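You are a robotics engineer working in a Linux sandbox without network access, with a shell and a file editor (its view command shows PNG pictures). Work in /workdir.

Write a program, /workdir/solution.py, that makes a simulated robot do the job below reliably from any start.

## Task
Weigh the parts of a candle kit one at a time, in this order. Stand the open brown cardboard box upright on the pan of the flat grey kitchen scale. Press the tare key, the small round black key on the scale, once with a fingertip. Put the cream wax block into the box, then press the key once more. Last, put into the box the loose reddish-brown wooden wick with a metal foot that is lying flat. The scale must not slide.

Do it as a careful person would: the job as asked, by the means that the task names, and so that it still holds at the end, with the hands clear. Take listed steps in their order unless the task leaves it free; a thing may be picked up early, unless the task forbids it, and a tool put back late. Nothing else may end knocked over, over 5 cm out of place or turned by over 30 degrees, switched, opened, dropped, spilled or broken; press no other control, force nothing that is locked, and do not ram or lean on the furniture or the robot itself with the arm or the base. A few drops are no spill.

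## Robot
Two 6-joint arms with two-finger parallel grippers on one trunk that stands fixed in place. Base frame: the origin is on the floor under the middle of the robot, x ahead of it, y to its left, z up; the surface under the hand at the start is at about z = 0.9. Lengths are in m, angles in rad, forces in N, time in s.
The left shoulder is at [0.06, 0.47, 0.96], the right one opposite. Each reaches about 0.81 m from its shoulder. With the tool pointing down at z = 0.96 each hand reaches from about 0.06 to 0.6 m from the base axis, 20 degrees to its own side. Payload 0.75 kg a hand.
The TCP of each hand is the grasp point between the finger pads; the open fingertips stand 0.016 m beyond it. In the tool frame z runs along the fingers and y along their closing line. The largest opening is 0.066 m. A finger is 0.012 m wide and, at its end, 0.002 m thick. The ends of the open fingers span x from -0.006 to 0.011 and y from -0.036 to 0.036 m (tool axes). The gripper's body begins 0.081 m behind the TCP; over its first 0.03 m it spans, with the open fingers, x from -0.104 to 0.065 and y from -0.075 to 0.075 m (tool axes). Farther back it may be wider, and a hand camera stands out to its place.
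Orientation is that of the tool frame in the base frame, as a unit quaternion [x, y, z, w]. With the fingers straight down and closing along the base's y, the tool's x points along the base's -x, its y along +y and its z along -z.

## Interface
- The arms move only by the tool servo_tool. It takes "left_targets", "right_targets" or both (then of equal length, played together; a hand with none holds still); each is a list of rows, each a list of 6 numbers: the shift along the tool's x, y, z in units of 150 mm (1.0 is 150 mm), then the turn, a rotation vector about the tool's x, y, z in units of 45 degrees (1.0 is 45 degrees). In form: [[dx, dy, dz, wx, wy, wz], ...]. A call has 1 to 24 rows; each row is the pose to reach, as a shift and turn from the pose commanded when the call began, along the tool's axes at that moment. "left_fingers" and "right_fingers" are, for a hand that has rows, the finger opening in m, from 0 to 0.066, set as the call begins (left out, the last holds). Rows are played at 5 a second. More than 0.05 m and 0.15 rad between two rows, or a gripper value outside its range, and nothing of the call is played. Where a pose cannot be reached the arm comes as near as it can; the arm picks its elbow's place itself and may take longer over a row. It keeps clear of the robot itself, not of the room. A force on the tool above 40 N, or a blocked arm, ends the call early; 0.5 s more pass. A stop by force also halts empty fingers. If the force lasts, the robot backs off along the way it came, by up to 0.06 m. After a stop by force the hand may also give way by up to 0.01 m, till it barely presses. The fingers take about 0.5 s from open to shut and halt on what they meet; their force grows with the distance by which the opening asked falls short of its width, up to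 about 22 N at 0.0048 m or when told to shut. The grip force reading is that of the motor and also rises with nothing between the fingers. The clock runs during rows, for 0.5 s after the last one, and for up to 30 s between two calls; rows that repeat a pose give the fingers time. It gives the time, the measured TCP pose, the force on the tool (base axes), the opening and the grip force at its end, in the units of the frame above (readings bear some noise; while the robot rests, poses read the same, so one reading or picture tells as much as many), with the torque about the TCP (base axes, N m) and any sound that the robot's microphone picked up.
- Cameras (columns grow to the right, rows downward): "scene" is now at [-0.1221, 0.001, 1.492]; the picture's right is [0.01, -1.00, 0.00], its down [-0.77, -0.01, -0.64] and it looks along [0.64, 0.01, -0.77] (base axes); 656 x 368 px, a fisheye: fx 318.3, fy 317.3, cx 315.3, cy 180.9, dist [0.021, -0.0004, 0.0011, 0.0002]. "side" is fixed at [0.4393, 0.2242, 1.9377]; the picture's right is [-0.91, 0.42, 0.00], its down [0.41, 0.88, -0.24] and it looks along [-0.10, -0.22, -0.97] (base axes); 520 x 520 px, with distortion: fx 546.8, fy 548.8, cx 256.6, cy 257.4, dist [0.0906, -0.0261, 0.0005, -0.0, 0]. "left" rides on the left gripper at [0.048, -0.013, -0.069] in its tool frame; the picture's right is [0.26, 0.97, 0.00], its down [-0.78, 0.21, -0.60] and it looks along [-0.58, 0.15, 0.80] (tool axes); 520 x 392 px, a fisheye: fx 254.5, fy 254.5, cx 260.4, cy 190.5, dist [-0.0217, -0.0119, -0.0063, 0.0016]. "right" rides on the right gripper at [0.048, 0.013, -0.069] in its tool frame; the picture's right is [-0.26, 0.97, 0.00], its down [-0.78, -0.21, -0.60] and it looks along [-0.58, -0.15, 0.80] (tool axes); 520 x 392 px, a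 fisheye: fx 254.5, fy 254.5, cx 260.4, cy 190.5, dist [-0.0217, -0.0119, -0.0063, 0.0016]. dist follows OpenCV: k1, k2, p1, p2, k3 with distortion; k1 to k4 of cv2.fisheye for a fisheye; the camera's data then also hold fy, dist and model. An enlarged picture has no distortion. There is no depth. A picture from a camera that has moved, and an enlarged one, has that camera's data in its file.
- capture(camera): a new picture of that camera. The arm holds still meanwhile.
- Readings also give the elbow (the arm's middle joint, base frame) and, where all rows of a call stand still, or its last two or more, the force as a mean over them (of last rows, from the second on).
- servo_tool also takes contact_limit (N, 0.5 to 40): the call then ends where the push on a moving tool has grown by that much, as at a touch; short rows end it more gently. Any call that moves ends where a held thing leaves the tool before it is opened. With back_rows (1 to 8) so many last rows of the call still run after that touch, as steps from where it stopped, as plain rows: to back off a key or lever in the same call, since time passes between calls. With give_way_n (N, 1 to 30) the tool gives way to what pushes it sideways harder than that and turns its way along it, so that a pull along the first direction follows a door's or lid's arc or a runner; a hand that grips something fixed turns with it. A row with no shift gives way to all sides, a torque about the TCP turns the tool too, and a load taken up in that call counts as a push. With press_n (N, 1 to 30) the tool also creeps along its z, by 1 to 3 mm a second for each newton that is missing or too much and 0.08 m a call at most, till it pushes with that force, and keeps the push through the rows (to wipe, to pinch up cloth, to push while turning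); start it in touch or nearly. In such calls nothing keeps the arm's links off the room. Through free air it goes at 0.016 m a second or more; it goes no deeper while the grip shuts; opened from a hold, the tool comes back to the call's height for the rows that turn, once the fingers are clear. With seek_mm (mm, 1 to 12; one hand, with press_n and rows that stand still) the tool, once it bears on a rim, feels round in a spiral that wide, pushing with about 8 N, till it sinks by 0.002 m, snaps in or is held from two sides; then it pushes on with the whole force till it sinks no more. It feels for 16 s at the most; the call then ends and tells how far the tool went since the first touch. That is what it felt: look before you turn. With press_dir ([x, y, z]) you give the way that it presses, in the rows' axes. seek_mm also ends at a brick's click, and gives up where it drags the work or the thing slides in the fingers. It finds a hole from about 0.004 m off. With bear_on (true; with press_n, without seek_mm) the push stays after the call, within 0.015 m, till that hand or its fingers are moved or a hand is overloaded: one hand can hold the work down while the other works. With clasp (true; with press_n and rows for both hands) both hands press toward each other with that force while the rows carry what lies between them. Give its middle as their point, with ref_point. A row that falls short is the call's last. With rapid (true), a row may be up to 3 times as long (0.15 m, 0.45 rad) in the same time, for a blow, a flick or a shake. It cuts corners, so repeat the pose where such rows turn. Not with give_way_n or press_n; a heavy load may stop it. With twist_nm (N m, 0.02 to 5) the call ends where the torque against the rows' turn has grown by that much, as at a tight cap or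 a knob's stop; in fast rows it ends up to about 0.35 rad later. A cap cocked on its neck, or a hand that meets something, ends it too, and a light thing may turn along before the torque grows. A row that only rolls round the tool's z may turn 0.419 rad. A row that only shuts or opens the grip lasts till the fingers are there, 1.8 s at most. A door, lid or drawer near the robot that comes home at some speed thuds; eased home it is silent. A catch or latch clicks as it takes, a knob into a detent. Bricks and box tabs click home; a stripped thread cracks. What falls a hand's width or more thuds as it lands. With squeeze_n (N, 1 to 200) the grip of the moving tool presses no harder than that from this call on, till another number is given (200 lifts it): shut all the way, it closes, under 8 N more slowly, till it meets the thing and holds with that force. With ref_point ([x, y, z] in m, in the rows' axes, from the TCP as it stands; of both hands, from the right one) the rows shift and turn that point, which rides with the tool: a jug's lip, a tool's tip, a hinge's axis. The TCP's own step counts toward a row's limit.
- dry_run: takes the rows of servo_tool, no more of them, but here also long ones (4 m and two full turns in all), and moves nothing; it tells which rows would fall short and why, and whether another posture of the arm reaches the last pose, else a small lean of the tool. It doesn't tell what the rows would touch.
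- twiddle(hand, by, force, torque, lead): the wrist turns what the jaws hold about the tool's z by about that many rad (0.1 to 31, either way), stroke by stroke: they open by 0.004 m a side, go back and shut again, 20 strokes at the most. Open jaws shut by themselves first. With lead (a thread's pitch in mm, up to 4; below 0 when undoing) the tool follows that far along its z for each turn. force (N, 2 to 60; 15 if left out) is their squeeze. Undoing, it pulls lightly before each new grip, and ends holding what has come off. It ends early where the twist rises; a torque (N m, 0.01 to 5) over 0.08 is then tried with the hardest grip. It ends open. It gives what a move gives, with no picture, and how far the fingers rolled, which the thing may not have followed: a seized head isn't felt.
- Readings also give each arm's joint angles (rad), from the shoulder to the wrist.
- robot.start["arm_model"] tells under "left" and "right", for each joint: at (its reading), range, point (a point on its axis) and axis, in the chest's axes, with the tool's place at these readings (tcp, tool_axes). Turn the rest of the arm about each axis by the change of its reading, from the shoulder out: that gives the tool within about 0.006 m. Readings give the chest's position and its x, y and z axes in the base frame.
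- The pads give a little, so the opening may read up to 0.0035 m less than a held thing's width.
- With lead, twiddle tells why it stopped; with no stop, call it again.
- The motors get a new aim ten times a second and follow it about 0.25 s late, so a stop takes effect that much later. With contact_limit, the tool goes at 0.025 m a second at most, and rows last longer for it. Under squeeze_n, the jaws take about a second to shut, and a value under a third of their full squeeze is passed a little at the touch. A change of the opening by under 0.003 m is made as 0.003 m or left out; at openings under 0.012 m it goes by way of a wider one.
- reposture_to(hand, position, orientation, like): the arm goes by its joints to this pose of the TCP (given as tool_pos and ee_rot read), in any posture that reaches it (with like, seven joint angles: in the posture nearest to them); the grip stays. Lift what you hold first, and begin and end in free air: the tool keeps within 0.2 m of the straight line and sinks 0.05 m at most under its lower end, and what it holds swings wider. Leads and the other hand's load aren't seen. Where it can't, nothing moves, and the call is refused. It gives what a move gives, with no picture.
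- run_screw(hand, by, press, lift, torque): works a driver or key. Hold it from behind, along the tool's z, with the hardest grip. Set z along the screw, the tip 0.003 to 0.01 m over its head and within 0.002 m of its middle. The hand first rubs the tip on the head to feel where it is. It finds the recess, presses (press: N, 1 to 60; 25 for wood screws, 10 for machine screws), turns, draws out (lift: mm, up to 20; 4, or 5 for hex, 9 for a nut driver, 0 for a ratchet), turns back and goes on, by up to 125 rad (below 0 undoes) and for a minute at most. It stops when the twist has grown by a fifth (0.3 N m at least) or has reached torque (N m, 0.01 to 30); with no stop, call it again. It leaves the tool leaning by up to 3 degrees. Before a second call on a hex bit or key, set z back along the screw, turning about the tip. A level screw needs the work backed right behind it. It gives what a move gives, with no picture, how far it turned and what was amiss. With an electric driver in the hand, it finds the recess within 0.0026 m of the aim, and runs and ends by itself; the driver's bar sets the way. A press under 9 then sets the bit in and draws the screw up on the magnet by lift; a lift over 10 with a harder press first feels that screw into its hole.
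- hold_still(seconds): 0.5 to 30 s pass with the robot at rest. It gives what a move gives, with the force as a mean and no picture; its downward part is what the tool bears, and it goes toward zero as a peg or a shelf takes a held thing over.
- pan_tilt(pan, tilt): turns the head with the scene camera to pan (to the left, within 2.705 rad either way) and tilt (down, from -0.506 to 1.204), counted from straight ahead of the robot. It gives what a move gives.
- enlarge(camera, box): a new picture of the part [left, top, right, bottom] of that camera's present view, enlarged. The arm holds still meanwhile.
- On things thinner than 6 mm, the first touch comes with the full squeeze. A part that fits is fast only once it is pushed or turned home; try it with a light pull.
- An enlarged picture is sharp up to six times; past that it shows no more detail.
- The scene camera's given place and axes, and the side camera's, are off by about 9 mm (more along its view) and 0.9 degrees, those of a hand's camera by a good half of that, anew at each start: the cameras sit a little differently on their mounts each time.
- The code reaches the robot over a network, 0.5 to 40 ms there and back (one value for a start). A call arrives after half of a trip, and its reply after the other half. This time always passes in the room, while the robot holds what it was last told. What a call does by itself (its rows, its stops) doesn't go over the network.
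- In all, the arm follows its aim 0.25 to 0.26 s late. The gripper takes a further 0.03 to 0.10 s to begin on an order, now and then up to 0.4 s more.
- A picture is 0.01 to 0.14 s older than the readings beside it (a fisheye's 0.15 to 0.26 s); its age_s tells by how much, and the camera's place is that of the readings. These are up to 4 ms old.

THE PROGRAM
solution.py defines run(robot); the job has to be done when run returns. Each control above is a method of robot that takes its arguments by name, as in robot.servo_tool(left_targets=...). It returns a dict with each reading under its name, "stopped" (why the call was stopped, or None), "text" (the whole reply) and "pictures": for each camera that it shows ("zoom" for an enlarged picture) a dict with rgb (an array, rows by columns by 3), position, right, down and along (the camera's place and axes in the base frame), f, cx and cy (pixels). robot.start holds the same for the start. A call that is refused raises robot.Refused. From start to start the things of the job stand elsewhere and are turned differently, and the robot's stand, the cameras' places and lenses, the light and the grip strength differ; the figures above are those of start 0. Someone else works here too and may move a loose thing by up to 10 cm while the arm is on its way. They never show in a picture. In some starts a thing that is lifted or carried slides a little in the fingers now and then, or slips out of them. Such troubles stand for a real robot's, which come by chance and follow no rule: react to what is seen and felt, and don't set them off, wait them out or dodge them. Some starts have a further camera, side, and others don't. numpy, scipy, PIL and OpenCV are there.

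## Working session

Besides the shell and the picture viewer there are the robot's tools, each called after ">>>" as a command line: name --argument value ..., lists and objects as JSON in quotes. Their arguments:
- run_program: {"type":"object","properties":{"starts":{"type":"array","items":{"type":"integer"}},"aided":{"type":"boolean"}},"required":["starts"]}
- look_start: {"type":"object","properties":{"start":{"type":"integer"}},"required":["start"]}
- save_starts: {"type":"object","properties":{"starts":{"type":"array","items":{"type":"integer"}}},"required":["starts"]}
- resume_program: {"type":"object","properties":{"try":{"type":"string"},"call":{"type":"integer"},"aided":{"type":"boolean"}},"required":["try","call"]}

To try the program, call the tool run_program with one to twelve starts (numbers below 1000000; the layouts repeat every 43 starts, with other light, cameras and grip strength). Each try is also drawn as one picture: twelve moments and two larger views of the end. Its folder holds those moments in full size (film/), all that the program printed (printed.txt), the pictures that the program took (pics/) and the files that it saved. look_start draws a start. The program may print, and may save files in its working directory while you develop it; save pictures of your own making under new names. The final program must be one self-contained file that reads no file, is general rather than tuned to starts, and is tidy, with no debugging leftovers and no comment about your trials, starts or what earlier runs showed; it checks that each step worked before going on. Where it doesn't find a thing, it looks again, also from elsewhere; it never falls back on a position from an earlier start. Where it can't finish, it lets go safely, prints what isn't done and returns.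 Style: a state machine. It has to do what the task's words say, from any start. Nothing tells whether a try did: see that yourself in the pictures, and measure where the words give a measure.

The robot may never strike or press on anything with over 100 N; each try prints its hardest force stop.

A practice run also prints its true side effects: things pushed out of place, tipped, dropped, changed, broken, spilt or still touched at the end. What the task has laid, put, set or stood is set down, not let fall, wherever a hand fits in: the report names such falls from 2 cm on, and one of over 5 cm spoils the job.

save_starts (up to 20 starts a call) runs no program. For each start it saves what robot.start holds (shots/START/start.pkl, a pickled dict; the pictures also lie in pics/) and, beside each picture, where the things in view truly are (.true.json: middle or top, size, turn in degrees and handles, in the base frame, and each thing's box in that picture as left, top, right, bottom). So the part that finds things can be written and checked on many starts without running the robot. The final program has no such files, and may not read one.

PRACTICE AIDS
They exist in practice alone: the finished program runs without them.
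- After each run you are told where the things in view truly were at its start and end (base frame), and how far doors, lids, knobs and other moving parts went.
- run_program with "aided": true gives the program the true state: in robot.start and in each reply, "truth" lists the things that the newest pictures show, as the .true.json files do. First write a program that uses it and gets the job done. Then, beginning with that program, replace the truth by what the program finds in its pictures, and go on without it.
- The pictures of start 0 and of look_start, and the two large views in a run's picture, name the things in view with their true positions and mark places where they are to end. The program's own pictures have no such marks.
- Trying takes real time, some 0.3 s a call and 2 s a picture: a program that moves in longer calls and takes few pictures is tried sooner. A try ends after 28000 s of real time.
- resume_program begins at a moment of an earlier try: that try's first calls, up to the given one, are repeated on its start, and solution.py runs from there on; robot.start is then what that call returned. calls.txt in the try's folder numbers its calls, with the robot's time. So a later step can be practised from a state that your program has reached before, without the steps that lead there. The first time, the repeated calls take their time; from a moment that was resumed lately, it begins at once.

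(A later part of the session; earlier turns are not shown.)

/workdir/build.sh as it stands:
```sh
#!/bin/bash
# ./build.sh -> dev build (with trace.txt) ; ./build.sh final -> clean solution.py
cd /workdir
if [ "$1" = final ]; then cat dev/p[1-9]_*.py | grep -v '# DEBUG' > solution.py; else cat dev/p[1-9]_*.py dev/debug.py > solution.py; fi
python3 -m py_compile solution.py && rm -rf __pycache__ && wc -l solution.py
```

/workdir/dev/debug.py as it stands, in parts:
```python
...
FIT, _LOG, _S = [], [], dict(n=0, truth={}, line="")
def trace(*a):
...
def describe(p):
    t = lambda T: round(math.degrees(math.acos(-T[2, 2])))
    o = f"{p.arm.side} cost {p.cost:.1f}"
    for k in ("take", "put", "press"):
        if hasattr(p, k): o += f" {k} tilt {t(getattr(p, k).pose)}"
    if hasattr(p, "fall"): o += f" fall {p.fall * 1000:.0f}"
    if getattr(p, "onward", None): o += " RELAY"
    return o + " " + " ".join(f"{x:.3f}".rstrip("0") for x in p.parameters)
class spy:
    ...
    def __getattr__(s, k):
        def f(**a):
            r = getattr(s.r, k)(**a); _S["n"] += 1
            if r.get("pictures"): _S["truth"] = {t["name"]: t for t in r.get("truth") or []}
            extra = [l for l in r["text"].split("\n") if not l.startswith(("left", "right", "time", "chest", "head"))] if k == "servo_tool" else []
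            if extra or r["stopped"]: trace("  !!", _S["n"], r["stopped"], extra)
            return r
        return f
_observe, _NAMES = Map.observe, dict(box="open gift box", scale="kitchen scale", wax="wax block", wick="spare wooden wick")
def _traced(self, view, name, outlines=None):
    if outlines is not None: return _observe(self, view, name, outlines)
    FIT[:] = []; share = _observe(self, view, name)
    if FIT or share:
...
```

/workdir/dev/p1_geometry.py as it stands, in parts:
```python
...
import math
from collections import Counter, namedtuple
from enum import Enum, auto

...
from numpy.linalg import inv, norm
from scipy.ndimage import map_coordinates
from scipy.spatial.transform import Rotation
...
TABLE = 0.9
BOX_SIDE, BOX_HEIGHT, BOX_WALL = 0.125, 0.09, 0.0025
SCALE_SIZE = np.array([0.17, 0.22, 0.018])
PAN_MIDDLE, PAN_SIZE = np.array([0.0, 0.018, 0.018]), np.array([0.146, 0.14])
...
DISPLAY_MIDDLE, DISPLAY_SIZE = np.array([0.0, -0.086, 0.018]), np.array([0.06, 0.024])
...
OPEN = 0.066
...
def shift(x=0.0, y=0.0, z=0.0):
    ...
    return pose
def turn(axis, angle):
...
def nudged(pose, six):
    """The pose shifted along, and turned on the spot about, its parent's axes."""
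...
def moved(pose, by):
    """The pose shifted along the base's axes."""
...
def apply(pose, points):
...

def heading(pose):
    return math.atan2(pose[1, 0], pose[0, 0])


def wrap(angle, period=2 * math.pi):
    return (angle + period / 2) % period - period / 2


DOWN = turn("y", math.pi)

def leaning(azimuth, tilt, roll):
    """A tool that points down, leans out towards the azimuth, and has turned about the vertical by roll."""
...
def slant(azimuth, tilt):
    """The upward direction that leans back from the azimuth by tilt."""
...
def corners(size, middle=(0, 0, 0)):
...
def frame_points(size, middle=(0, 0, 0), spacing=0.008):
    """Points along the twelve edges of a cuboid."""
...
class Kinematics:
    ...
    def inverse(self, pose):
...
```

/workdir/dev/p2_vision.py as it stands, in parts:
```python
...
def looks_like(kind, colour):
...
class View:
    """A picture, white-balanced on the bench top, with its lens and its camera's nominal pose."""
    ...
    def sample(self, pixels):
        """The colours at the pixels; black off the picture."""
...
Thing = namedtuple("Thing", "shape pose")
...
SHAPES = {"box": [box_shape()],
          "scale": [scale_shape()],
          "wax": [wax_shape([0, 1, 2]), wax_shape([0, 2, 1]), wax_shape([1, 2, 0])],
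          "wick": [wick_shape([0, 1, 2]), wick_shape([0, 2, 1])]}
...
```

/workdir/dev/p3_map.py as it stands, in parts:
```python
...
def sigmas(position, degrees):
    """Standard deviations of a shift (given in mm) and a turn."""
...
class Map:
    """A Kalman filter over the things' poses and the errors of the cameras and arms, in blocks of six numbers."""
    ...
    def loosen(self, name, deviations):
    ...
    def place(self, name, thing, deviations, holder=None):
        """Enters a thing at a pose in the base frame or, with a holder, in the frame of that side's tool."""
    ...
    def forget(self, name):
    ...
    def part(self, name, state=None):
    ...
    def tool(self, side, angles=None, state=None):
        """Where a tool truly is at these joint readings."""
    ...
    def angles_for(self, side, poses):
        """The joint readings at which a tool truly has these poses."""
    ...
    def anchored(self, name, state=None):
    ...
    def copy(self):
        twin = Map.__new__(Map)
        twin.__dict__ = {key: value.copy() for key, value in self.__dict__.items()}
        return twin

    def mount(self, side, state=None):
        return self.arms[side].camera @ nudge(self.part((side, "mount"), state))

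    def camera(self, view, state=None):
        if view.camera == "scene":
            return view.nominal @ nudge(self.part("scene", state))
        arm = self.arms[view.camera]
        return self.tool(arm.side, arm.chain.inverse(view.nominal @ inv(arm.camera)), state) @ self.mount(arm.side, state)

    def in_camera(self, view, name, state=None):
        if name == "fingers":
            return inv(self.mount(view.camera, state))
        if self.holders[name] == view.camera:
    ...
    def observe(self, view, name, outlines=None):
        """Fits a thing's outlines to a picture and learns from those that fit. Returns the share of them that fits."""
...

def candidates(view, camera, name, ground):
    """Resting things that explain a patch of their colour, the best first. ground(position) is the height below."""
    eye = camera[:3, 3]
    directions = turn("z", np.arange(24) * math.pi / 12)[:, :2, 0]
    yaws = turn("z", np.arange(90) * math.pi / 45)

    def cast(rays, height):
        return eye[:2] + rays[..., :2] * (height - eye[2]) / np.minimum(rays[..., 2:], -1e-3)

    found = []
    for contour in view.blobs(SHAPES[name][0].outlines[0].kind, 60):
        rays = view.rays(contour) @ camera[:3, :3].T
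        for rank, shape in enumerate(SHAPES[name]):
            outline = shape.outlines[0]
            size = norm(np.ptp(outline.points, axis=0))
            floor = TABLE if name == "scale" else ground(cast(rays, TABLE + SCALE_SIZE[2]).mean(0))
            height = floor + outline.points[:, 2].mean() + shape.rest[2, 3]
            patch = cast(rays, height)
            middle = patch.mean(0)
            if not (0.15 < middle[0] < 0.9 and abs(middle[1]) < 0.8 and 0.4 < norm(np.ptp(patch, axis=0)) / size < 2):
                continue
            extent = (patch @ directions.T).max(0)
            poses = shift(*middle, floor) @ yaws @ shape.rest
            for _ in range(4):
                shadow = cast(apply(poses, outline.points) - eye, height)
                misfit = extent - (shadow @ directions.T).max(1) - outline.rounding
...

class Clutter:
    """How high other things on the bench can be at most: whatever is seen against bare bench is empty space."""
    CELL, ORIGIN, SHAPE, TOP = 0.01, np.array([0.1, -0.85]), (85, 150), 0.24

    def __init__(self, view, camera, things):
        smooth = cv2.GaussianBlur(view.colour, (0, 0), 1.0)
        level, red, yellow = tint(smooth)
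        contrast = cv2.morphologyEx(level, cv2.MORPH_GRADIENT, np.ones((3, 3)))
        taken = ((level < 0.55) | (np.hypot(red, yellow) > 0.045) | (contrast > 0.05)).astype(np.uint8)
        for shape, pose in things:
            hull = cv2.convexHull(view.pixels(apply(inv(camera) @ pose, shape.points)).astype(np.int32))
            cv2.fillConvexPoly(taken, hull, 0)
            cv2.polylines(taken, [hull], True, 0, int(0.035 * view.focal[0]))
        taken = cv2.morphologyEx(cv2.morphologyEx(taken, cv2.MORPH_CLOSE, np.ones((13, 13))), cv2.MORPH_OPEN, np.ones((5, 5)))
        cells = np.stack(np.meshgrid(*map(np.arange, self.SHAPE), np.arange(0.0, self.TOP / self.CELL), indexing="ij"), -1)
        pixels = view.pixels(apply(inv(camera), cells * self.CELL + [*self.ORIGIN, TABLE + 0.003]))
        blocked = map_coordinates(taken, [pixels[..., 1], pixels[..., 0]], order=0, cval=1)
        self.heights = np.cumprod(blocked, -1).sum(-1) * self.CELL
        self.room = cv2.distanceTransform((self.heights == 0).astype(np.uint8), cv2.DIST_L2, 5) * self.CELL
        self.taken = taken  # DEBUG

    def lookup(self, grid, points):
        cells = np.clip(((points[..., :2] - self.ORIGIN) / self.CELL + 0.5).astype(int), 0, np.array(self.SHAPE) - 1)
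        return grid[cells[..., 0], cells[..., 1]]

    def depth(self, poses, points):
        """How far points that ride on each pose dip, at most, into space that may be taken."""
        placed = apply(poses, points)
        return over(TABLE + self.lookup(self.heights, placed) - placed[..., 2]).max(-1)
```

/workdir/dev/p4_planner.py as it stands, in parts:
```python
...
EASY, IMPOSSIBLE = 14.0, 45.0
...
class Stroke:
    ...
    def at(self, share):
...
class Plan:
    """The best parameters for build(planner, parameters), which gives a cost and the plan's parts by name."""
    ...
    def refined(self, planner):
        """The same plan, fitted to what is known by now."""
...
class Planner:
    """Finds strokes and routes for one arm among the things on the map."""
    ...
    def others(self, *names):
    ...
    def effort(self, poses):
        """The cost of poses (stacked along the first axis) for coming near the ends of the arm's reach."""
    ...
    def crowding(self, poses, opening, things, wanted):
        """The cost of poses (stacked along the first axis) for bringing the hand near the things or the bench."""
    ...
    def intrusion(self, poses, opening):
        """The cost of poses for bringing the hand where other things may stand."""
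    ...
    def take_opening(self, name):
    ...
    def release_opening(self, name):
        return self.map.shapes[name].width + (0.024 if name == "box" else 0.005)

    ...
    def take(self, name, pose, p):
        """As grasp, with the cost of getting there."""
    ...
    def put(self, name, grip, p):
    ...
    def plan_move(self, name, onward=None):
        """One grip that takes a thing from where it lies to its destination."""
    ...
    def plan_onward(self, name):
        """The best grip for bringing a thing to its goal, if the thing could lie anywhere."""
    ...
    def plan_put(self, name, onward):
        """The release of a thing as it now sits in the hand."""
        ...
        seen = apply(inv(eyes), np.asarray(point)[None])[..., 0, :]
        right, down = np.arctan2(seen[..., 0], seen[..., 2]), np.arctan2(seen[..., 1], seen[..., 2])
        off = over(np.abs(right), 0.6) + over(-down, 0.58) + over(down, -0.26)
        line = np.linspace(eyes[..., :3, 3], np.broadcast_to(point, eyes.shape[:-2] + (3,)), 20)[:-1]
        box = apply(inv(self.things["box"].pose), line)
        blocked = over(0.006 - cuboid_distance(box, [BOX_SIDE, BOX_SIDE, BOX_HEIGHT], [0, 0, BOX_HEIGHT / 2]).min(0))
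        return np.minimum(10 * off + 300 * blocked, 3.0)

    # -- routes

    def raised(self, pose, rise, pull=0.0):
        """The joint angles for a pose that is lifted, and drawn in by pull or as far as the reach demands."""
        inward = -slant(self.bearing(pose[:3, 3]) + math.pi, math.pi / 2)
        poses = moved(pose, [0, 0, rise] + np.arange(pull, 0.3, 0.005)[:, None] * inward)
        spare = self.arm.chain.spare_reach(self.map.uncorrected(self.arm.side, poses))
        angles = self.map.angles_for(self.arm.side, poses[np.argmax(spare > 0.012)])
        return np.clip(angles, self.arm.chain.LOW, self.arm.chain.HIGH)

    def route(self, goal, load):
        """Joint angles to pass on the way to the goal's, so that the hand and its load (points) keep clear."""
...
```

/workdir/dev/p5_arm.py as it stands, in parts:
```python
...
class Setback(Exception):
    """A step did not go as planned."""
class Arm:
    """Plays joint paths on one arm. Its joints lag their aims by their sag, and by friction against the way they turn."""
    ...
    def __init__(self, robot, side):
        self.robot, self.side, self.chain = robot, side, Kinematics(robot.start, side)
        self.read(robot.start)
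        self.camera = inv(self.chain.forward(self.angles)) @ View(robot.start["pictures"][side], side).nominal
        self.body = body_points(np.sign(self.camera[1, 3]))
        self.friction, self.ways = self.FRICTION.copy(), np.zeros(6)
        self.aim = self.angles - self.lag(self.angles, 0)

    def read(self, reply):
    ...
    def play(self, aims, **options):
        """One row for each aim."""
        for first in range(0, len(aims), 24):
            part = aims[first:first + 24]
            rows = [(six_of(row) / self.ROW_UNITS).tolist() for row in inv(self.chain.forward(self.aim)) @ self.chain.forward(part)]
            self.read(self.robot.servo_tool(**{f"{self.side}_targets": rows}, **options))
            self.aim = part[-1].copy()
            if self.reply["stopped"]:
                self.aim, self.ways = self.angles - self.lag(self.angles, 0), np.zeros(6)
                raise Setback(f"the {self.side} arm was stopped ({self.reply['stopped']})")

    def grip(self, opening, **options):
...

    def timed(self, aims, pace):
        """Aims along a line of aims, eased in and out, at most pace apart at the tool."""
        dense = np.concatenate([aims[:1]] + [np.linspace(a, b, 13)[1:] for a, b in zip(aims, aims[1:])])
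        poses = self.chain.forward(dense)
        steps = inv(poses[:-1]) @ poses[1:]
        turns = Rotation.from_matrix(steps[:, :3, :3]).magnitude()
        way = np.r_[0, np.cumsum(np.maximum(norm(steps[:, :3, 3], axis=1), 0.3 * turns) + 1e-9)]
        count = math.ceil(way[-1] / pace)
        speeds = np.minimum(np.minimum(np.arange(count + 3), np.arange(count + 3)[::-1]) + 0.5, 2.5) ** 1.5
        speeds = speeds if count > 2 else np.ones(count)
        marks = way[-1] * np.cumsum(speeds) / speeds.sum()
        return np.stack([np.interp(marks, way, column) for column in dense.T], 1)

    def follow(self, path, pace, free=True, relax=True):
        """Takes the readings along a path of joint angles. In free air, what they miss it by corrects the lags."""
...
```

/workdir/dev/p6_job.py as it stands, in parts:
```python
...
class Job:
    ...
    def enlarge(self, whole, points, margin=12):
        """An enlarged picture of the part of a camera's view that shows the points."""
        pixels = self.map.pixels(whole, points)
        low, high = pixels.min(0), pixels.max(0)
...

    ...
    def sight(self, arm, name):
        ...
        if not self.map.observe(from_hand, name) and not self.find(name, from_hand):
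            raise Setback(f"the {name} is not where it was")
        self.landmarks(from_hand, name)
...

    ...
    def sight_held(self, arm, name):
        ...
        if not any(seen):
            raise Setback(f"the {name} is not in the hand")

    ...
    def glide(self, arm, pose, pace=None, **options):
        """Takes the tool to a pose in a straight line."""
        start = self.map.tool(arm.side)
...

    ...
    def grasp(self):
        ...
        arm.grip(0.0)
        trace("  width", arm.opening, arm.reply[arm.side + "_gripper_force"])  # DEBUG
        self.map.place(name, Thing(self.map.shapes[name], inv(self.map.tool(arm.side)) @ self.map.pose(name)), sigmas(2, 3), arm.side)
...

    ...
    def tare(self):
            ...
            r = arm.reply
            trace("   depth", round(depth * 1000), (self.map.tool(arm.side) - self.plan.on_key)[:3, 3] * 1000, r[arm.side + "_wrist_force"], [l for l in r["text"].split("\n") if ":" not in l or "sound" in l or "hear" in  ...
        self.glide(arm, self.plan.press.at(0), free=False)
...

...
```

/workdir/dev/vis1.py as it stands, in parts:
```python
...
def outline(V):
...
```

View /workdir/tmp/m.png

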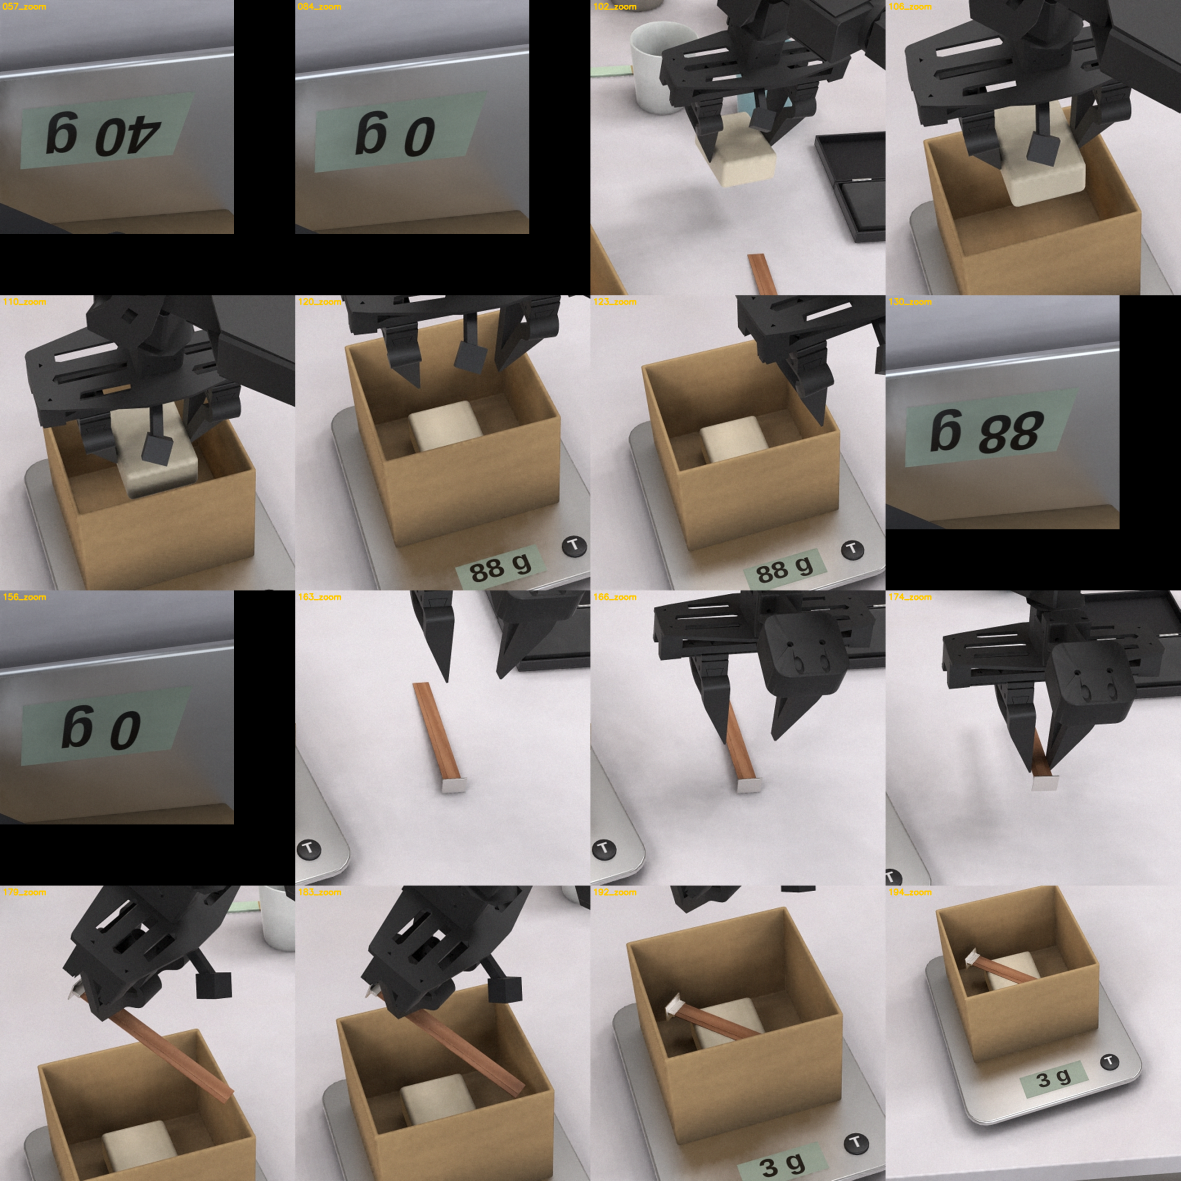

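```bash
cd /workdir
python3 - <<'EOF'
import re
def sub(path, old, new, count=1):
    s = open(path).read()
    assert s.count(old) >= 1, (path, old)
    open(path, "w").write(s.replace(old, new, count))

sub("dev/p1_geometry.py", "from collections import Counter, namedtuple\n", "from collections import namedtuple\nfrom contextlib import suppress\n")
sub("dev/p1_geometry.py", '''def heading(pose):
    return math.atan2(pose[1, 0], pose[0, 0])


def wrap(angle, period=2 * math.pi):
    return (angle + period / 2) % period - period / 2


''', "")
sub("dev/p3_map.py", '''        return twin

''', '''        return twin

    def adopt(self, twin):
        self.__dict__ = twin.__dict__

    def ground(self, name, spot):
        """The height of what a thing would rest on at a spot: the box's floor, the scale or the bench."""
        things = {key: thing.pose for key, thing in self.things().items() if key != name}
        for key, size, top in (("box", BOX_SIDE, BOX_WALL), ("scale", SCALE_SIZE[:2], SCALE_SIZE[2])):
            if key in things and (np.abs(apply(inv(things[key]), [*spot, TABLE])[:2]) < size / 2).all():
                return things[key][2, 3] + top
        return TABLE

''')
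sub("dev/p3_map.py", '''def candidates(view, camera, name, ground):
    """Resting things that explain a patch of their colour, the best first. ground(position) is the height below."""
    eye = camera[:3, 3]
''', '''def candidates(world, view, name):
    """Resting things that explain a patch of their colour, the best first."""
    camera = world.camera(view)
    eye = camera[:3, 3]
''')
sub("dev/p3_map.py", '''            floor = TABLE if name == "scale" else ground(cast(rays, TABLE + SCALE_SIZE[2]).mean(0))
            height = floor + outline.points[:, 2].mean() + shape.rest[2, 3]
''', '''            rise = outline.points[:, 2].mean() + shape.rest[2, 3]
            floor = TABLE if name == "scale" else world.ground(name, cast(rays, TABLE + SCALE_SIZE[2] + rise).mean(0))
            height = floor + rise
''')
sub("dev/p3_map.py", '''class Clutter:
''', '''def reads_zero(view, scale):
    """Whether the display of a scale (a pose in the camera's frame) shows a lone 0; None where it can't be read."""
    across, up = np.meshgrid(np.linspace(-0.45, 0.45, 135), np.linspace(0.45, -0.45, 54))
    spots = DISPLAY_MIDDLE + np.stack([across * DISPLAY_SIZE[0], up * DISPLAY_SIZE[1], 0 * up], -1)
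    colours = view.sample(view.pixels(apply(scale, spots)))
    level = colours.mean(-1)
    ink = level < (np.percentile(level, 2) + np.percentile(level, 60)) / 2
    if ink[:, :4].any() or ink[:, -4:].any() or looks_like("display", colours[~ink] / np.median(level)).mean() < 0.7:
        return None
    glyphs = sorted(tuple(stats) for stats in cv2.connectedComponentsWithStats(ink.astype(np.uint8))[2][1:] if stats[4] > 25)
    if len(glyphs) < 2:
        return None
    left, top, width, height, _ = glyphs[0]
    digit = ink[top:top + height, left:left + width]
    hollow = (binary_fill_holes(digit) & ~digit).any(1).mean()
    return bool(len(glyphs) == 2 and width < height and hollow > 0.45 and digit[height // 2, width // 2] == 0)


class Clutter:
''')
sub("dev/p1_geometry.py", "from scipy.ndimage import map_coordinates", "from scipy.ndimage import binary_fill_holes, map_coordinates")
sub("dev/p4_planner.py", "inward = -slant(self.bearing(pose[:3, 3]) + math.pi, math.pi / 2)", "inward = slant(self.bearing(pose[:3, 3]), math.pi / 2)")
sub("dev/p4_planner.py", '''(0.024 if name == "box" else 0.005)''', '''{"box": 0.024, "wax": 0.005, "wick": 0.008}[name]''')
sub("dev/p4_planner.py", '''    # -- routes
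''', '''    def plan_look(self, point):
        """A tool pose from which the hand camera looks down on a point, past the fingertips."""
        def build(planner, p):
            azimuth, tilt, roll, distance = p
            bearing = planner.bearing(point)
            eye = shift(*point) @ leaning(bearing + azimuth, tilt, bearing + roll) @ shift(z=-distance) @ turn("x", -0.2)
            pose = eye @ inv(planner.arm.camera)
            cost = planner.effort(pose[None]) + planner.crowding(pose[None], OPEN, planner.others(), 0.04)
            return cost + 3 * planner.intrusion(pose, OPEN) + (tilt / 0.3) ** 2 + (distance / 0.1 - 2.8) ** 2, dict(look=pose)

        return Plan(self, build, [(-2, 2), (0, 0.9), (-3.6, 3.6), (0.22, 0.34)])

    # -- routes
''')
sub("dev/p5_arm.py", '''        self.friction, self.ways = self.FRICTION.copy(), np.zeros(6)
''', '''        self.friction, self.ways, self.clicked = self.FRICTION.copy(), np.zeros(6), False
''')
sub("dev/p5_arm.py", '''            self.aim = part[-1].copy()
''', '''            self.aim = part[-1].copy()
            self.clicked |= any(line.startswith("heard") and "click" in line for line in self.reply["text"].splitlines())
''')
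sub("dev/p5_arm.py", '''    def timed(self''', '''    def push(self, path):
        """Steps the aim along a path of joint angles until a click is heard, and one step more."""
        for step in np.diff(path, axis=0):
            home = self.clicked
            self.play(np.tile(self.aim + step, (2, 1)))
            if home:
                break

    def timed(self''')
EOF
cat > dev/p6_eyes.py <<'EOF'


# ---------------------------------------------------------------- looking

class Eyes:
    """Takes pictures and keeps the map in step with them."""
    LEVEL, ASKEW = sigmas([5, 5, 0.3], [0.3, 0.3, 4]), sigmas([8, 8, 6], [7, 7, 6])
    SLIDES = sigmas([3, 1, 3], [3, 5, 3]), sigmas([8, 1, 8], [4, 15, 6])

    def __init__(self, robot, world):
        self.robot, self.map = robot, world
        robot.pan_tilt(pan=-0.08, tilt=0.72)
        self.overview = self.capture("scene")

    def capture(self, camera):
        return View(self.robot.capture(camera=camera)["pictures"][camera], camera)

    def enlarge(self, whole, points, margin=12):
        """An enlarged picture of the part of a camera's view that shows the points."""
        pixels = self.map.pixels(whole, points)
        low, high = pixels.min(0), pixels.max(0)
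        half = np.maximum((high - low) / 2 + margin, 45)
        middle = np.clip((low + high) / 2, 20, whole.size - 20)
        box = np.r_[np.maximum(middle - half, 0), np.minimum(middle + half, whole.size)].astype(int).tolist()
        return View(self.robot.enlarge(camera=whole.camera, box=box)["pictures"]["zoom"], whole.camera)

    def close_up(self, name):
        return self.enlarge(self.overview, apply(self.map.pose(name), self.map.shapes[name].points))

    def bench_view(self, middle=(0.53, -0.1), size=(0.5, 1.0)):
        return self.enlarge(self.overview, corners([*size, 0], [*middle, TABLE]), 0)

    def find(self, name, view, deviations=LEVEL):
        """Enters a thing on the map where it best fits a picture (if it was known: near there). Returns whether it fits."""
        things = candidates(self.map, view, name)
        if name in self.map.things():
            things = [thing for thing in things if norm((thing.pose - self.map.pose(name))[:3, 3]) < 0.16]
        best, quality = None, 0.6
        for thing in things[:4]:
            trial = self.map.copy()
            trial.place(name, thing, deviations)
            close = self.enlarge(self.overview, apply(thing.pose, thing.shape.points)) if view.camera == "scene" else view
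            share = trial.observe(close, name) - 0.1 * SHAPES[name].index(thing.shape)
            if share > quality:
                best, quality = trial, share
            if quality > 0.8:
                break
        trace("find", name, view.camera, round(quality, 2), best is not None, len(things))  # DEBUG
        if best:
            self.map.adopt(best)
        return best is not None

    def landmarks(self, view, besides=None):
        """Learns where a hand is from the resting things that it sees."""
        return {name: self.map.observe(view, name) for name in self.map.things() if name != besides}

    def track(self, arm, name):
        """Looks at a resting thing from the head and from the hand. Returns how far from its old place it is."""
        before = self.map.pose(name)
        from_head, from_hand = self.close_up(name), self.capture(arm.side)
        seen = self.map.observe(from_head, name) or self.find(name, self.bench_view())
        self.map.observe(from_hand, "fingers")
        self.landmarks(from_hand, name)
        if not seen:
            self.map.loosen(name, sigmas([8, 8, 0], [0, 0, 3]))
        if not (self.map.observe(from_hand, name) or self.find(name, from_hand)):
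            self.map.forget(name)
            raise Setback(f"the {name} is not where it was")
        return norm((self.map.pose(name) - before)[:3, 3])

    def track_held(self, arm, name):
        """Measures how a thing sits in the hand. Returns whether it is seen there."""
        from_head, from_hand = self.close_up(name), self.capture(arm.side)
        self.landmarks(from_hand)
        for slide in self.SLIDES:
            trial = self.map.copy()
            trial.loosen(name, slide)
            if sum(trial.observe(view, name) for view in (from_hand, from_head)):
                self.map.adopt(trial)
                return True
        return False

    def in_box(self, view, name):
        """Whether a picture shows a fair patch of a thing's colour within the box's rim."""
        rim = apply(self.map.pose("box"), frame_points([BOX_SIDE - 0.012] * 2 + [0], [0, 0, BOX_HEIGHT], 0.02))
        hull = cv2.convexHull(self.map.pixels(view, rim).astype(np.int32))
        within = cv2.fillConvexPoly(np.zeros(view.colour.shape[:2], np.uint8), hull, 1)
        patch = cv2.morphologyEx(within & looks_like(name, view.colour), cv2.MORPH_OPEN, np.ones((3, 3)))
        area = patch.sum() * (norm(self.map.in_camera(view, "box")[:3, 3]) / view.focal[0]) ** 2
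        trace("  in_box", name, view.camera, round(area * 1e6))  # DEBUG
        return area > {"wax": 400e-6, "wick": 150e-6}[name]

    def display_zero(self, camera):
        """Whether the scale shows 0, or None where this camera can't read it."""
        whole = self.overview if camera == "scene" else self.capture(camera)
        view = self.enlarge(whole, apply(self.map.pose("scale"), corners([*DISPLAY_SIZE, 0], DISPLAY_MIDDLE)))
        self.map.observe(view, "scale")
        trace("  display", camera, reads_zero(view, self.map.in_camera(view, "scale")))  # DEBUG
        return reads_zero(view, self.map.in_camera(view, "scale"))
EOF
git mv 2>/dev/null; mv dev/p6_job.py dev/old_job.txt
cat > dev/p7_job.py <<'EOF'


# ---------------------------------------------------------------- the job

class State(Enum):
    SURVEY = auto()
    NEXT_STEP = auto()
    SEARCH = auto()
    APPROACH = auto()
    GRASP = auto()
    CARRY = auto()
    SET_DOWN = auto()
    CHECK_PLACE = auto()
    AIM_AT_KEY = auto()
    PRESS_KEY = auto()
    RECOVER = auto()
    FINISH = auto()
    GIVE_UP = auto()
    END = auto()


class Job:
    """The state machine. Each state is the method of its name, which returns the next state or raises a Setback."""
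    STEPS = [("box", "stand the box on the pan"), ("key", "tare the box"), ("wax", "put the wax into the box"),
             ("key", "tare the wax"), ("wick", "put the wick into the box")]
    LOOKOUTS = [(0.45, -0.25), (0.45, 0.0), (0.45, 0.25), (0.45, -0.5)]
    FAST, SLOW, ATTEMPTS = 0.035, 0.008, 8

    def __init__(self, robot):
        self.robot = robot
        self.arms = {side: Arm(robot, side) for side in ("left", "right")}
        self.map = Map(self.arms)
        self.steps, self.attempts, self.doubts = list(self.STEPS), 0, []
        self.eyes = self.clutter = None
        self.arm = self.arms["right"]
        self.plan = None        # the plan being carried out
        self.pickup = None      # the plan by which the held thing was taken
        self.stroke = None      # the stroke that the hand is in, while it is among things

    def run(self):
        state = State.SURVEY
        while state is not State.END:
            trace("==", state.name, self.steps[:1] and self.name)  # DEBUG
            try:
                state = getattr(self, state.name.lower())()
            except (Setback, self.robot.Refused) as setback:
                print(f"Setback in {state.name}: {setback}")
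                trace("SETBACK", setback)  # DEBUG
                self.attempts += 1
                state = State.RECOVER if self.attempts < self.ATTEMPTS else State.GIVE_UP

    # -- what is known

    @property
    def name(self):
        """The thing that the present step is about."""
        return self.steps[0][0]

    def held(self):
        return next((name for name in self.map.anchors if self.map.holders[name]), None)

    def fits_grip(self, name):
        return -0.005 < self.arm.opening - self.map.shapes[name].width < 0.005

    def box_on_pan(self):
        foot = apply(inv(self.map.pose("scale")) @ self.map.pose("box"), corners([BOX_SIDE, BOX_SIDE, 0])) - PAN_MIDDLE
        trace("  box on pan", (PAN_SIZE / 2 - np.abs(foot[:, :2]).max(0)) * 1000, np.abs(foot[:, 2]).max() * 1000)  # DEBUG
        return (np.abs(foot) < [*(PAN_SIZE / 2 + 0.004), 0.006]).all()

    def step_done(self):
        print(f"Done: {self.steps.pop(0)[1]}")
        self.attempts = 0
        for arm in self.arms.values():
            arm.clicked = False
        return State.NEXT_STEP

    # -- planning

    def planner(self, arm=None):
        return Planner(self.map, self.clutter, arm or self.arm)

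    def best(self, make):
        """The cheaper of the two arms' plans."""
        return min((make(self.planner(arm)) for arm in self.arms.values()), key=lambda plan: plan.cost)

    def choose_move(self, name):
        """One grip for the whole way or, where that is too hard, a move to a place that allows a better grip."""
        plan = self.best(lambda planner: planner.plan_move(name))
        if plan.cost > EASY:
            onward = self.best(lambda planner: planner.plan_onward(name))
            trace("  direct", describe(plan), "onward", round(onward.cost, 1))  # DEBUG
            if onward.cost + 4 < plan.cost:
                relay = self.best(lambda planner: planner.plan_move(name, onward))
                plan = relay if max(onward.cost, relay.cost) + 3 < plan.cost else plan
        return plan

    def begin(self, plan):
        """Takes up a plan, with the other arm out of the way."""
        trace("  plan", describe(plan))  # DEBUG
        if plan.cost > IMPOSSIBLE:
            raise Setback(f"there is no safe way to {self.steps[0][1]}")
        if plan.arm is not self.arm:
            self.park(self.arm)
        self.plan, self.arm = plan, plan.arm

    def refine(self):
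        self.plan = self.plan.refined(self.planner())
        trace("  refined", describe(self.plan))  # DEBUG
        return self.plan

    # -- moving

    def travel(self, pose, rise=0.0):
        """Takes the tool round the things to a pose, or to a place above it."""
        name, planner = self.held(), self.planner()
        load = apply(self.map.anchored(name), self.map.shapes[name].points) if name else np.zeros((0, 3))
        goal = planner.raised(pose, rise) if rise else self.map.angles_for(self.arm.side, pose)
        self.arm.follow(planner.route(goal, load), self.FAST)

    def glide(self, pose, **options):
        """Takes the tool to a pose in a straight line."""
        start = self.map.tool(self.arm.side)
        change = np.r_[pose[:3, 3] - start[:3, 3], Rotation.from_matrix(pose[:3, :3] @ start[:3, :3].T).as_rotvec()]
        line = nudged(start, np.linspace(0, 1, 2 + int(norm(change[:3]) / 0.012))[1:, None] * change)
        self.arm.follow(self.map.angles_for(self.arm.side, line), self.SLOW, **options)
        trace("  glide", round(norm(change[:3]) * 1000), "miss", (self.map.tool(self.arm.side) - pose)[:3, 3] * 1000, self.arm.reply[self.arm.side + "_wrist_force"])  # DEBUG

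    def enter(self, stroke, *shares):
        self.stroke = stroke
        for share in shares:
            self.glide(stroke.at(share))

    def withdraw(self):
        if self.stroke:
            self.glide(self.stroke.at(1))
        self.stroke = None

    def park(self, arm):
        """Takes an empty hand up and aside, out of the head's sight of the bench."""
        angles = arm.chain.inverse(shift(0.25, math.copysign(0.5, arm.chain.shoulder[1]), 1.2) @ DOWN)
        if norm(angles - arm.angles) > 0.1:
            arm.follow(self.planner(arm).route(angles, np.zeros((0, 3))) if self.clutter else [angles], self.FAST)

    def look_down(self, spot):
        """A hand camera's picture from above a spot on the bench."""
        self.begin(self.best(lambda planner: planner.plan_look(np.array([*spot, TABLE + 0.03]))))
        self.travel(self.plan.look)
        view = self.eyes.capture(self.arm.side)
        self.eyes.landmarks(view)
        return view

    def check_held(self):
        name = self.name
        seen = self.eyes.track_held(self.arm, name)
        trace("  held", seen, self.arm.opening)  # DEBUG
        if not self.fits_grip(name) or (name == "box" and not seen):
            self.map.forget(name)
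            raise Setback(f"the {name} is not in the hand")

    # -- states

    def survey(self):
        for arm in self.arms.values():
            self.park(arm)
        self.eyes = Eyes(self.robot, self.map)
        view = self.eyes.bench_view()
        for name in SHAPES:
            self.eyes.find(name, view)
        self.clutter = Clutter(view, self.map.camera(view), self.map.things().values())
        return State.NEXT_STEP

    def missing(self):
        """The first of the things that the present step needs and the map lacks."""
        return next((name for name in ("scale", "box", self.name) if name in SHAPES and name not in self.map.anchors), None)

    def next_step(self):
        if not self.steps:
            return State.FINISH
        if self.missing():
            return State.SEARCH
        if self.name != "box" and not self.box_on_pan():
            self.steps.insert(0, self.STEPS[0])
        if self.name == "box" and self.box_on_pan():
            return self.step_done()
        return State.AIM_AT_KEY if self.name == "key" else State.APPROACH

    def search(self):
        """Looks for a thing from the head, then from the hands: into the box and all over the bench."""
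        name, eyes = self.missing(), self.eyes
        self.park(self.arm)

        def views():
            yield eyes.bench_view()
            if name in ("wax", "wick"):
                yield self.look_down(self.map.pose("box")[:2, 3])
            for spot in self.LOOKOUTS:
                yield eyes.bench_view(spot, (0.45, 0.45))
            for spot in self.LOOKOUTS:
                yield self.look_down(spot)

        for view in views():
            if name in ("wax", "wick") and view.camera != "scene" and eyes.in_box(view, name):
                if not eyes.find(name, view):
                    shape = SHAPES[name][0]
                    self.map.place(name, Thing(shape, self.map.pose("box") @ shift(z=BOX_WALL) @ shape.rest), eyes.ASKEW)
                return self.step_done()
            if eyes.find(name, view) or (name != "scale" and eyes.find(name, view, eyes.ASKEW)):
                return State.NEXT_STEP
        self.attempts += 2
        raise Setback(f"the {name} is nowhere to be seen")

    def approach(self):
        self.begin(self.choose_move(self.name))
        self.travel(self.plan.take.at(1), 0.06)
        self.arm.grip(self.planner().take_opening(self.name))
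        return State.APPROACH if self.eyes.track(self.arm, self.name) > 0.02 else State.GRASP

    def grasp(self):
        name, arm = self.name, self.arm
        self.travel(self.refine().take.at(1))
        if self.eyes.track(arm, name) > 0.015:
            return State.APPROACH
        self.enter(self.refine().take, 1, 0.5, 0)
        arm.grip(0.0)
        trace("  width", arm.opening, arm.reply[arm.side + "_gripper_force"])  # DEBUG
        if not self.fits_grip(name):
            arm.grip(self.planner().take_opening(name))
            self.map.forget(name)
            raise Setback(f"the fingers missed the {name}")
        self.pickup = self.plan
        in_hand = Thing(self.map.shapes[name], inv(self.map.tool(arm.side)) @ self.map.pose(name))
        self.map.place(name, in_hand, sigmas(2, 3), arm.side)
        self.withdraw()
        return State.CARRY

    def carry(self):
        self.check_held()
        self.begin(self.planner().plan_put(self.name, self.pickup.onward))
        self.travel(self.plan.put.at(1), 0.01)
        self.check_held()
        return State.SET_DOWN

    def set_down(self):
        name = self.name
        self.enter(self.refine().put, 1, 0.75)
        self.check_held()
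        self.enter(self.refine().put, 0.35, 0)
        self.eyes.capture(self.arm.side)  # DEBUG
        self.arm.grip(self.planner().release_opening(name))
        play = 0.3 if name == "box" or self.pickup.onward else 2.0
        self.map.place(name, Thing(self.map.shapes[name], self.plan.rest), sigmas([6, 6, play], [play, play, 8]))
        self.withdraw()
        return State.CHECK_PLACE

    def check_place(self):
        name, eyes = self.name, self.eyes
        if name == "box" or self.pickup.onward:
            eyes.track(self.arm, name)
            self.attempts += 1
            return State.NEXT_STEP if self.attempts < self.ATTEMPTS else State.GIVE_UP
        self.map.loosen("box", sigmas([1.5, 1.5, 0], [0, 0, 1]))
        views = [eyes.close_up("box"), eyes.capture(self.arm.side)]
        for view in views:
            eyes.landmarks(view)
        if not any([eyes.in_box(view, name) for view in views]) or eyes.display_zero("scene"):
            self.map.forget(name)
            raise Setback(f"the {name} is not seen in the box")
        return self.step_done()

    def aim_at_key(self):
        self.begin(self.best(Planner.plan_press))
        self.travel(self.plan.press.at(1), 0.06)
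        if self.eyes.track(self.arm, "box") > 0.006:
            return State.NEXT_STEP
        self.arm.grip(0.0)
        self.travel(self.refine().press.at(1))
        self.eyes.landmarks(self.eyes.capture(self.arm.side))
        self.enter(self.refine().press, 0.3)
        self.eyes.landmarks(self.eyes.capture(self.arm.side))
        self.eyes.display_zero(self.arm.side)  # DEBUG
        return State.PRESS_KEY

    def press_key(self):
        arm = self.arm
        self.enter(self.refine().press, 0)
        heights = np.arange(0.003, -0.0095, -0.0015)[:, None] * [0, 0, 1]
        self.glide(moved(self.plan.on_key, heights[0]), relax=False)
        arm.push(self.map.angles_for(arm.side, moved(self.plan.on_key, heights)))
        trace("  pushed", arm.clicked, (self.map.tool(arm.side) - self.plan.on_key)[:3, 3] * 1000, arm.reply[arm.side + "_wrist_force"], arm.opening)  # DEBUG
        self.eyes.capture(arm.side)  # DEBUG
        self.glide(self.stroke.at(0), free=False)
        self.enter(self.stroke, 0.3)
        zero = self.eyes.display_zero(arm.side)
        self.withdraw()
        if zero is None:
            self.park(arm)
            zero = self.eyes.display_zero("scene")
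        if not (arm.clicked or zero):
            raise Setback("the key did not answer")
        if zero is False:
            self.doubts.append(f"{self.steps[0][1]}: the key clicked, but the display does not read 0")
        return self.step_done()

    def recover(self):
        """Backs out of the things, then goes on with what the hand holds or looks afresh."""
        if not self.clutter:
            return State.SURVEY
        self.withdraw()
        if self.held():
            return State.CARRY
        if self.steps and self.name == "key" and self.arm.clicked:
            return self.step_done()
        return State.NEXT_STEP

    def finish(self):
        self.park(self.arm)
        view = self.eyes.close_up("box")
        if not (self.map.observe(view, "box") or self.eyes.find("box", self.eyes.bench_view())) or not self.box_on_pan():
            self.doubts.append("the box is not seen squarely on the pan at the end")
        for doubt in self.doubts:
            print(f"In doubt: {doubt}")
        return State.END

    def give_up(self):
        """Puts what the hand holds back where it was taken, clears the bench and tells what is left."""
        name = self.held()
        if name:
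            with suppress(Setback, self.robot.Refused):
                self.withdraw()
                self.travel(self.pickup.take.at(1))
                self.enter(self.pickup.take, 0)
            with suppress(Setback, self.robot.Refused):
                self.arm.grip(self.planner().take_opening(name))
        with suppress(Setback, self.robot.Refused):
            self.withdraw()
            self.park(self.arm)
        for _, words in self.steps:
            print(f"Not done: {words}")
        return State.END


def run(robot):
    robot = spy(robot)  # DEBUG
    Job(robot).run()
EOF
python3 - <<'EOF'
s=open("/workdir/dev/debug.py").read()
s=s.replace('''            if r.get("pictures"): _S["truth"] = {t["name"]: t for t in r.get("truth") or []}
''','''            if r.get("pictures"):
                _S["truth"] = {t["name"]: t for t in r.get("truth") or []}
                for n, t in _S["truth"].items():
                    if "centre" in t and "tare" not in n:
                        old = _S.setdefault("pos", {}).setdefault(n, t["centre"])
                        if 0.0007 < norm(np.subtract(old, t["centre"])) and n not in _S.get("held", ()):
                            trace("  MOVED", _S["n"], n, np.subtract(t["centre"], old) * 1000, "tilt", t.get("tilt"))
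                            _S["pos"][n] = t["centre"]
''')
s=s.replace('''    if hasattr(p, "fall")''','''    if hasattr(p, "look"): o += f" look tilt {t(p.look)}"
    if hasattr(p, "fall")''')
s=s.replace('''            if extra or r["stopped"]: trace("  !!", _S["n"], r["stopped"], extra)''','''            if extra or r["stopped"]: trace("  !!", _S["n"], r["stopped"], extra, r.get("heard"))''')
open("/workdir/dev/debug.py","w").write(s)
EOF
./build.sh && cat tmp/lay.py | head -20
```

```text
1579 solution.py
exec(open('tmp/plan_test.py').read().split("if __name__")[0])
for s in range(43):
    th=truth(s); o=f'{s:2d}'
    pan=th['scale']@shift(*PAN_MIDDLE)
    for n,T in (('box',th['box']),('pan',pan),('wax',th['wax']),('wick',th['wick'])):
        p=T[:2,3]; dl,dr=norm(p-[.06,.47]),norm(p-[.06,-.47])
        o+=f' | {n} {p[0]:.2f} {p[1]:5.2f} {math.degrees(heading(T)):4.0f}'
        if n in('box','pan'): o+=f' L{dl:.2f}'
        o+=f' R{dr:.2f}'
        if n=='wax': o+=f' phi{math.degrees(wrap(heading(T)-math.atan2(p[1]+.47,p[0]-.06),math.pi)):4.0f}'
    print(o)
```

```bash
cd /workdir && python3 - <<'EOF'
def sub(path, old, new, count=1):
    s = open(path).read()
    assert s.count(old) >= 1, (path, old)
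    open(path, "w").write(s.replace(old, new, count))
sub("dev/p7_job.py", '''        self.withdraw()
        if self.held():
            return State.CARRY
''', '''        self.withdraw()
        if self.held() and self.fits_grip(self.name):
            return State.CARRY
        self.map.forget(self.held())
''')
EOF
./build.sh
```

```text
1580 solution.py
```

>>> run_program --starts '[86,89]' --aided true

```text
start 86: the program ran to its end; ended at 353 s after 205 calls; force stops 4, the hardest at 40 N; side effects: none; picture: runs/009_start86/film.png
truly, at the start (base frame, m): open gift box middle [0.44, 0.272, 0.945], turned -117.0 degrees; kitchen scale pan top [0.538, -0.023, 0.918], turned -82.0 degrees; kitchen scale tare button middle [0.443, -0.093, 0.919], slid to -0.0 (shut 0.0, open 0.002); wax block middle [0.612, -0.212, 0.914], turned -26.0 degrees; spare wooden wick middle [0.444, -0.2, 0.904], turned -90.0 degrees; kitchen scale middle [0.52, -0.026, 0.909], turned -82.0 degrees; wax tap middle [0.67, 0.307, 1.118], turned to 0.0 degrees (shut 0.0, open 90.0); wick drawer middle [0.453, 0.12, 0.775], slid to 0.0 (shut 0.0, open 0.36); melter heat dial middle [0.712, 0.266, 1.015], turned to 0.0 degrees (shut 0.0, open 180.0)
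truly, at the end (base frame, m): open gift box middle [0.556, -0.016, 0.963], turned -172.0 degrees; kitchen scale pan top [0.538, -0.023, 0.918], turned -82.0 degrees; kitchen scale tare button middle [0.443, -0.093, 0.919], slid to -0.0 (shut 0.0, open 0.002); wax block middle [0.55, -0.02, 0.936], turned 7.0 degrees; spare wooden wick middle [0.558, -0.02, 0.968], turned 102.0 degrees; kitchen scale middle [0.52, -0.026, 0.909], turned -82.0 degrees; thank-you card middle [0.555, -0.475, 0.9], turned -96.0 degrees; ink pad middle [0.549, -0.345, 0.907], turned -90.0 degrees
truly, parts that move: kitchen scale tare button slides from 0 (shut) to 2 (open) mm: -0 at the start, -0 to 1.7 on the way, -0 at the end; wax tap turns from 0 (shut) to 90 (open) degrees: 0 at the start, 0 to 0 on the way, 0 at the end; wick drawer slides from 0 (shut) to 360 (open) mm: 0 at the start, 0 to 0 on the way, 0 at the end; melter heat dial turns from 0 (shut) to 180 (open) degrees: 0 at the start, 0 to 0 on the way, 0 at the end; melter switch turns from 0 (shut) to 50 (open) degrees: -0 at the start, -0 to -0 on the way, -0 at the end; ink pad lid turns from 0 (shut) to 180 (open) degrees: 180 at the start, 180 to 180 on the way, 180 at the end; mould drawer slides from 0 (shut) to 360 (open) mm: 0 at the start, 0 to 0 on the way, 0 at the end; small spray bottle trigger turns from 0 (shut) to 20 (open) degrees: -0 at the start, -0 to -0 on the way, -0 at the end
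Done: stand the box on the pan
Done: tare the box
Setback in SET_DOWN: the right arm was stopped (stopped in row 11 (right hand): the force on the tool passed its limit at 40 N (the readings are from after the stop); the commanded pose is now the measured one)
Setback in SET_DOWN: the right arm was stopped (stopped in row 11 (right hand): the force on the tool passed its limit at 40 N (the readings are from after the stop); the commanded pose is now the measured one)
Setback in SET_DOWN: the right arm was stopped (stopped in row 10 (right hand): the force on the tool passed its limit at 40 N (the readings are from after the stop); the commanded pose is now the measured one)
Setback in SET_DOWN: the right arm was stopped (stopped in row 13 (right hand): the force on the tool passed its limit at 40 N (the readings are from after the stop); the commanded pose is now the measured one)
Setback in CHECK_PLACE: the wax is not seen in the box
Done: put the wax into the box
Done: tare the wax
Done: put the wick into the box
In doubt: the box is not seen squarely on the pan at the end

start 89: the program ran to its end; ended at 450 s after 221 calls; force stops 2, the hardest at 40 N; side effects: spare wick is still touched; wax block was dropped, not set down; picture: runs/009_start89/film.png
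truly, at the start (base frame, m): open gift box middle [0.331, 0.146, 0.945], turned 72.0 degrees; kitchen scale pan top [0.636, -0.045, 0.918], turned -99.0 degrees; kitchen scale tare button middle [0.524, -0.082, 0.919], slid to -0.0 (shut 0.0, open 0.002); wax block middle [0.61, -0.229, 0.914], turned 98.0 degrees; spare wooden wick middle [0.444, -0.25, 0.904], turned -90.0 degrees; kitchen scale middle [0.618, -0.042, 0.909], turned -99.0 degrees; ink pad middle [0.549, -0.395, 0.907], turned -90.0 degrees; wax tap middle [0.67, 0.258, 1.118], turned to 0.0 degrees (shut 0.0, open 90.0); wick drawer middle [0.453, 0.07, 0.775], slid to 0.0 (shut 0.0, open 0.36)
truly, at the end (base frame, m): open gift box middle [0.65, -0.04, 0.963], turned 80.0 degrees; kitchen scale pan top [0.636, -0.045, 0.918], turned -99.0 degrees; kitchen scale tare button middle [0.524, -0.082, 0.919], slid to -0.0 (shut 0.0, open 0.002); wax block middle [0.655, -0.049, 0.936], turned 22.0 degrees; spare wooden wick middle [0.255, -0.507, 1.181], turned -174.0 degrees; kitchen scale middle [0.618, -0.042, 0.909], turned -99.0 degrees; thank-you card middle [0.555, -0.525, 0.9], turned -96.0 degrees; ink pad middle [0.549, -0.395, 0.907], turned -90.0 degrees
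truly, parts that move: kitchen scale tare button slides from 0 (shut) to 2 (open) mm: -0 at the start, -0 to 1.9 on the way, -0 at the end; wax tap turns from 0 (shut) to 90 (open) degrees: 0 at the start, 0 to 0 on the way, 0 at the end; wick drawer slides from 0 (shut) to 360 (open) mm: 0 at the start, 0 to 0 on the way, 0 at the end; melter heat dial turns from 0 (shut) to 180 (open) degrees: 0 at the start, 0 to 0 on the way, 0 at the end; melter switch turns from 0 (shut) to 50 (open) degrees: -0 at the start, -0 to -0 on the way, -0 at the end; fragrance pump slides from 0 (shut) to 13 (open) mm: -0 at the start, -0 to -0 on the way, -0 at the end; ink pad lid turns from 0 (shut) to 180 (open) degrees: 180 at the start, 180 to 180 on the way, 180 at the end; small spray bottle trigger turns from 0 (shut) to 20 (open) degrees: -0 at the start, -0 to -0 on the way, -0 at the end
Done: stand the box on the pan
Done: tare the box
Setback in SET_DOWN: the right arm was stopped (stopped in row 15 (right hand): the force on the tool passed its limit at 40 N (the readings are from after the stop); the commanded pose is now the measured one)
Done: put the wax into the box
Done: stand the box on the pan
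Setback in PRESS_KEY: the key did not answer
Done: tare the wax
Setback in SET_DOWN: the right arm was stopped (stopped in row 12 (right hand): the force on the tool passed its limit at 40 N (the readings are from after the stop); the commanded pose is now the measured one)
Setback in APPROACH: there is no safe way to put the wick into the box
Setback in APPROACH: there is no safe way to put the wick into the box
Setback in APPROACH: there is no safe way to put the wick into the box
Setback in APPROACH: there is no safe way to put the wick into the box
Setback in APPROACH: there is no safe way to put the wick into the box
Setback in APPROACH: there is no safe way to put the wick into the box
Setback in APPROACH: there is no safe way to put the wick into the box
Not done: put the wick into the box
```

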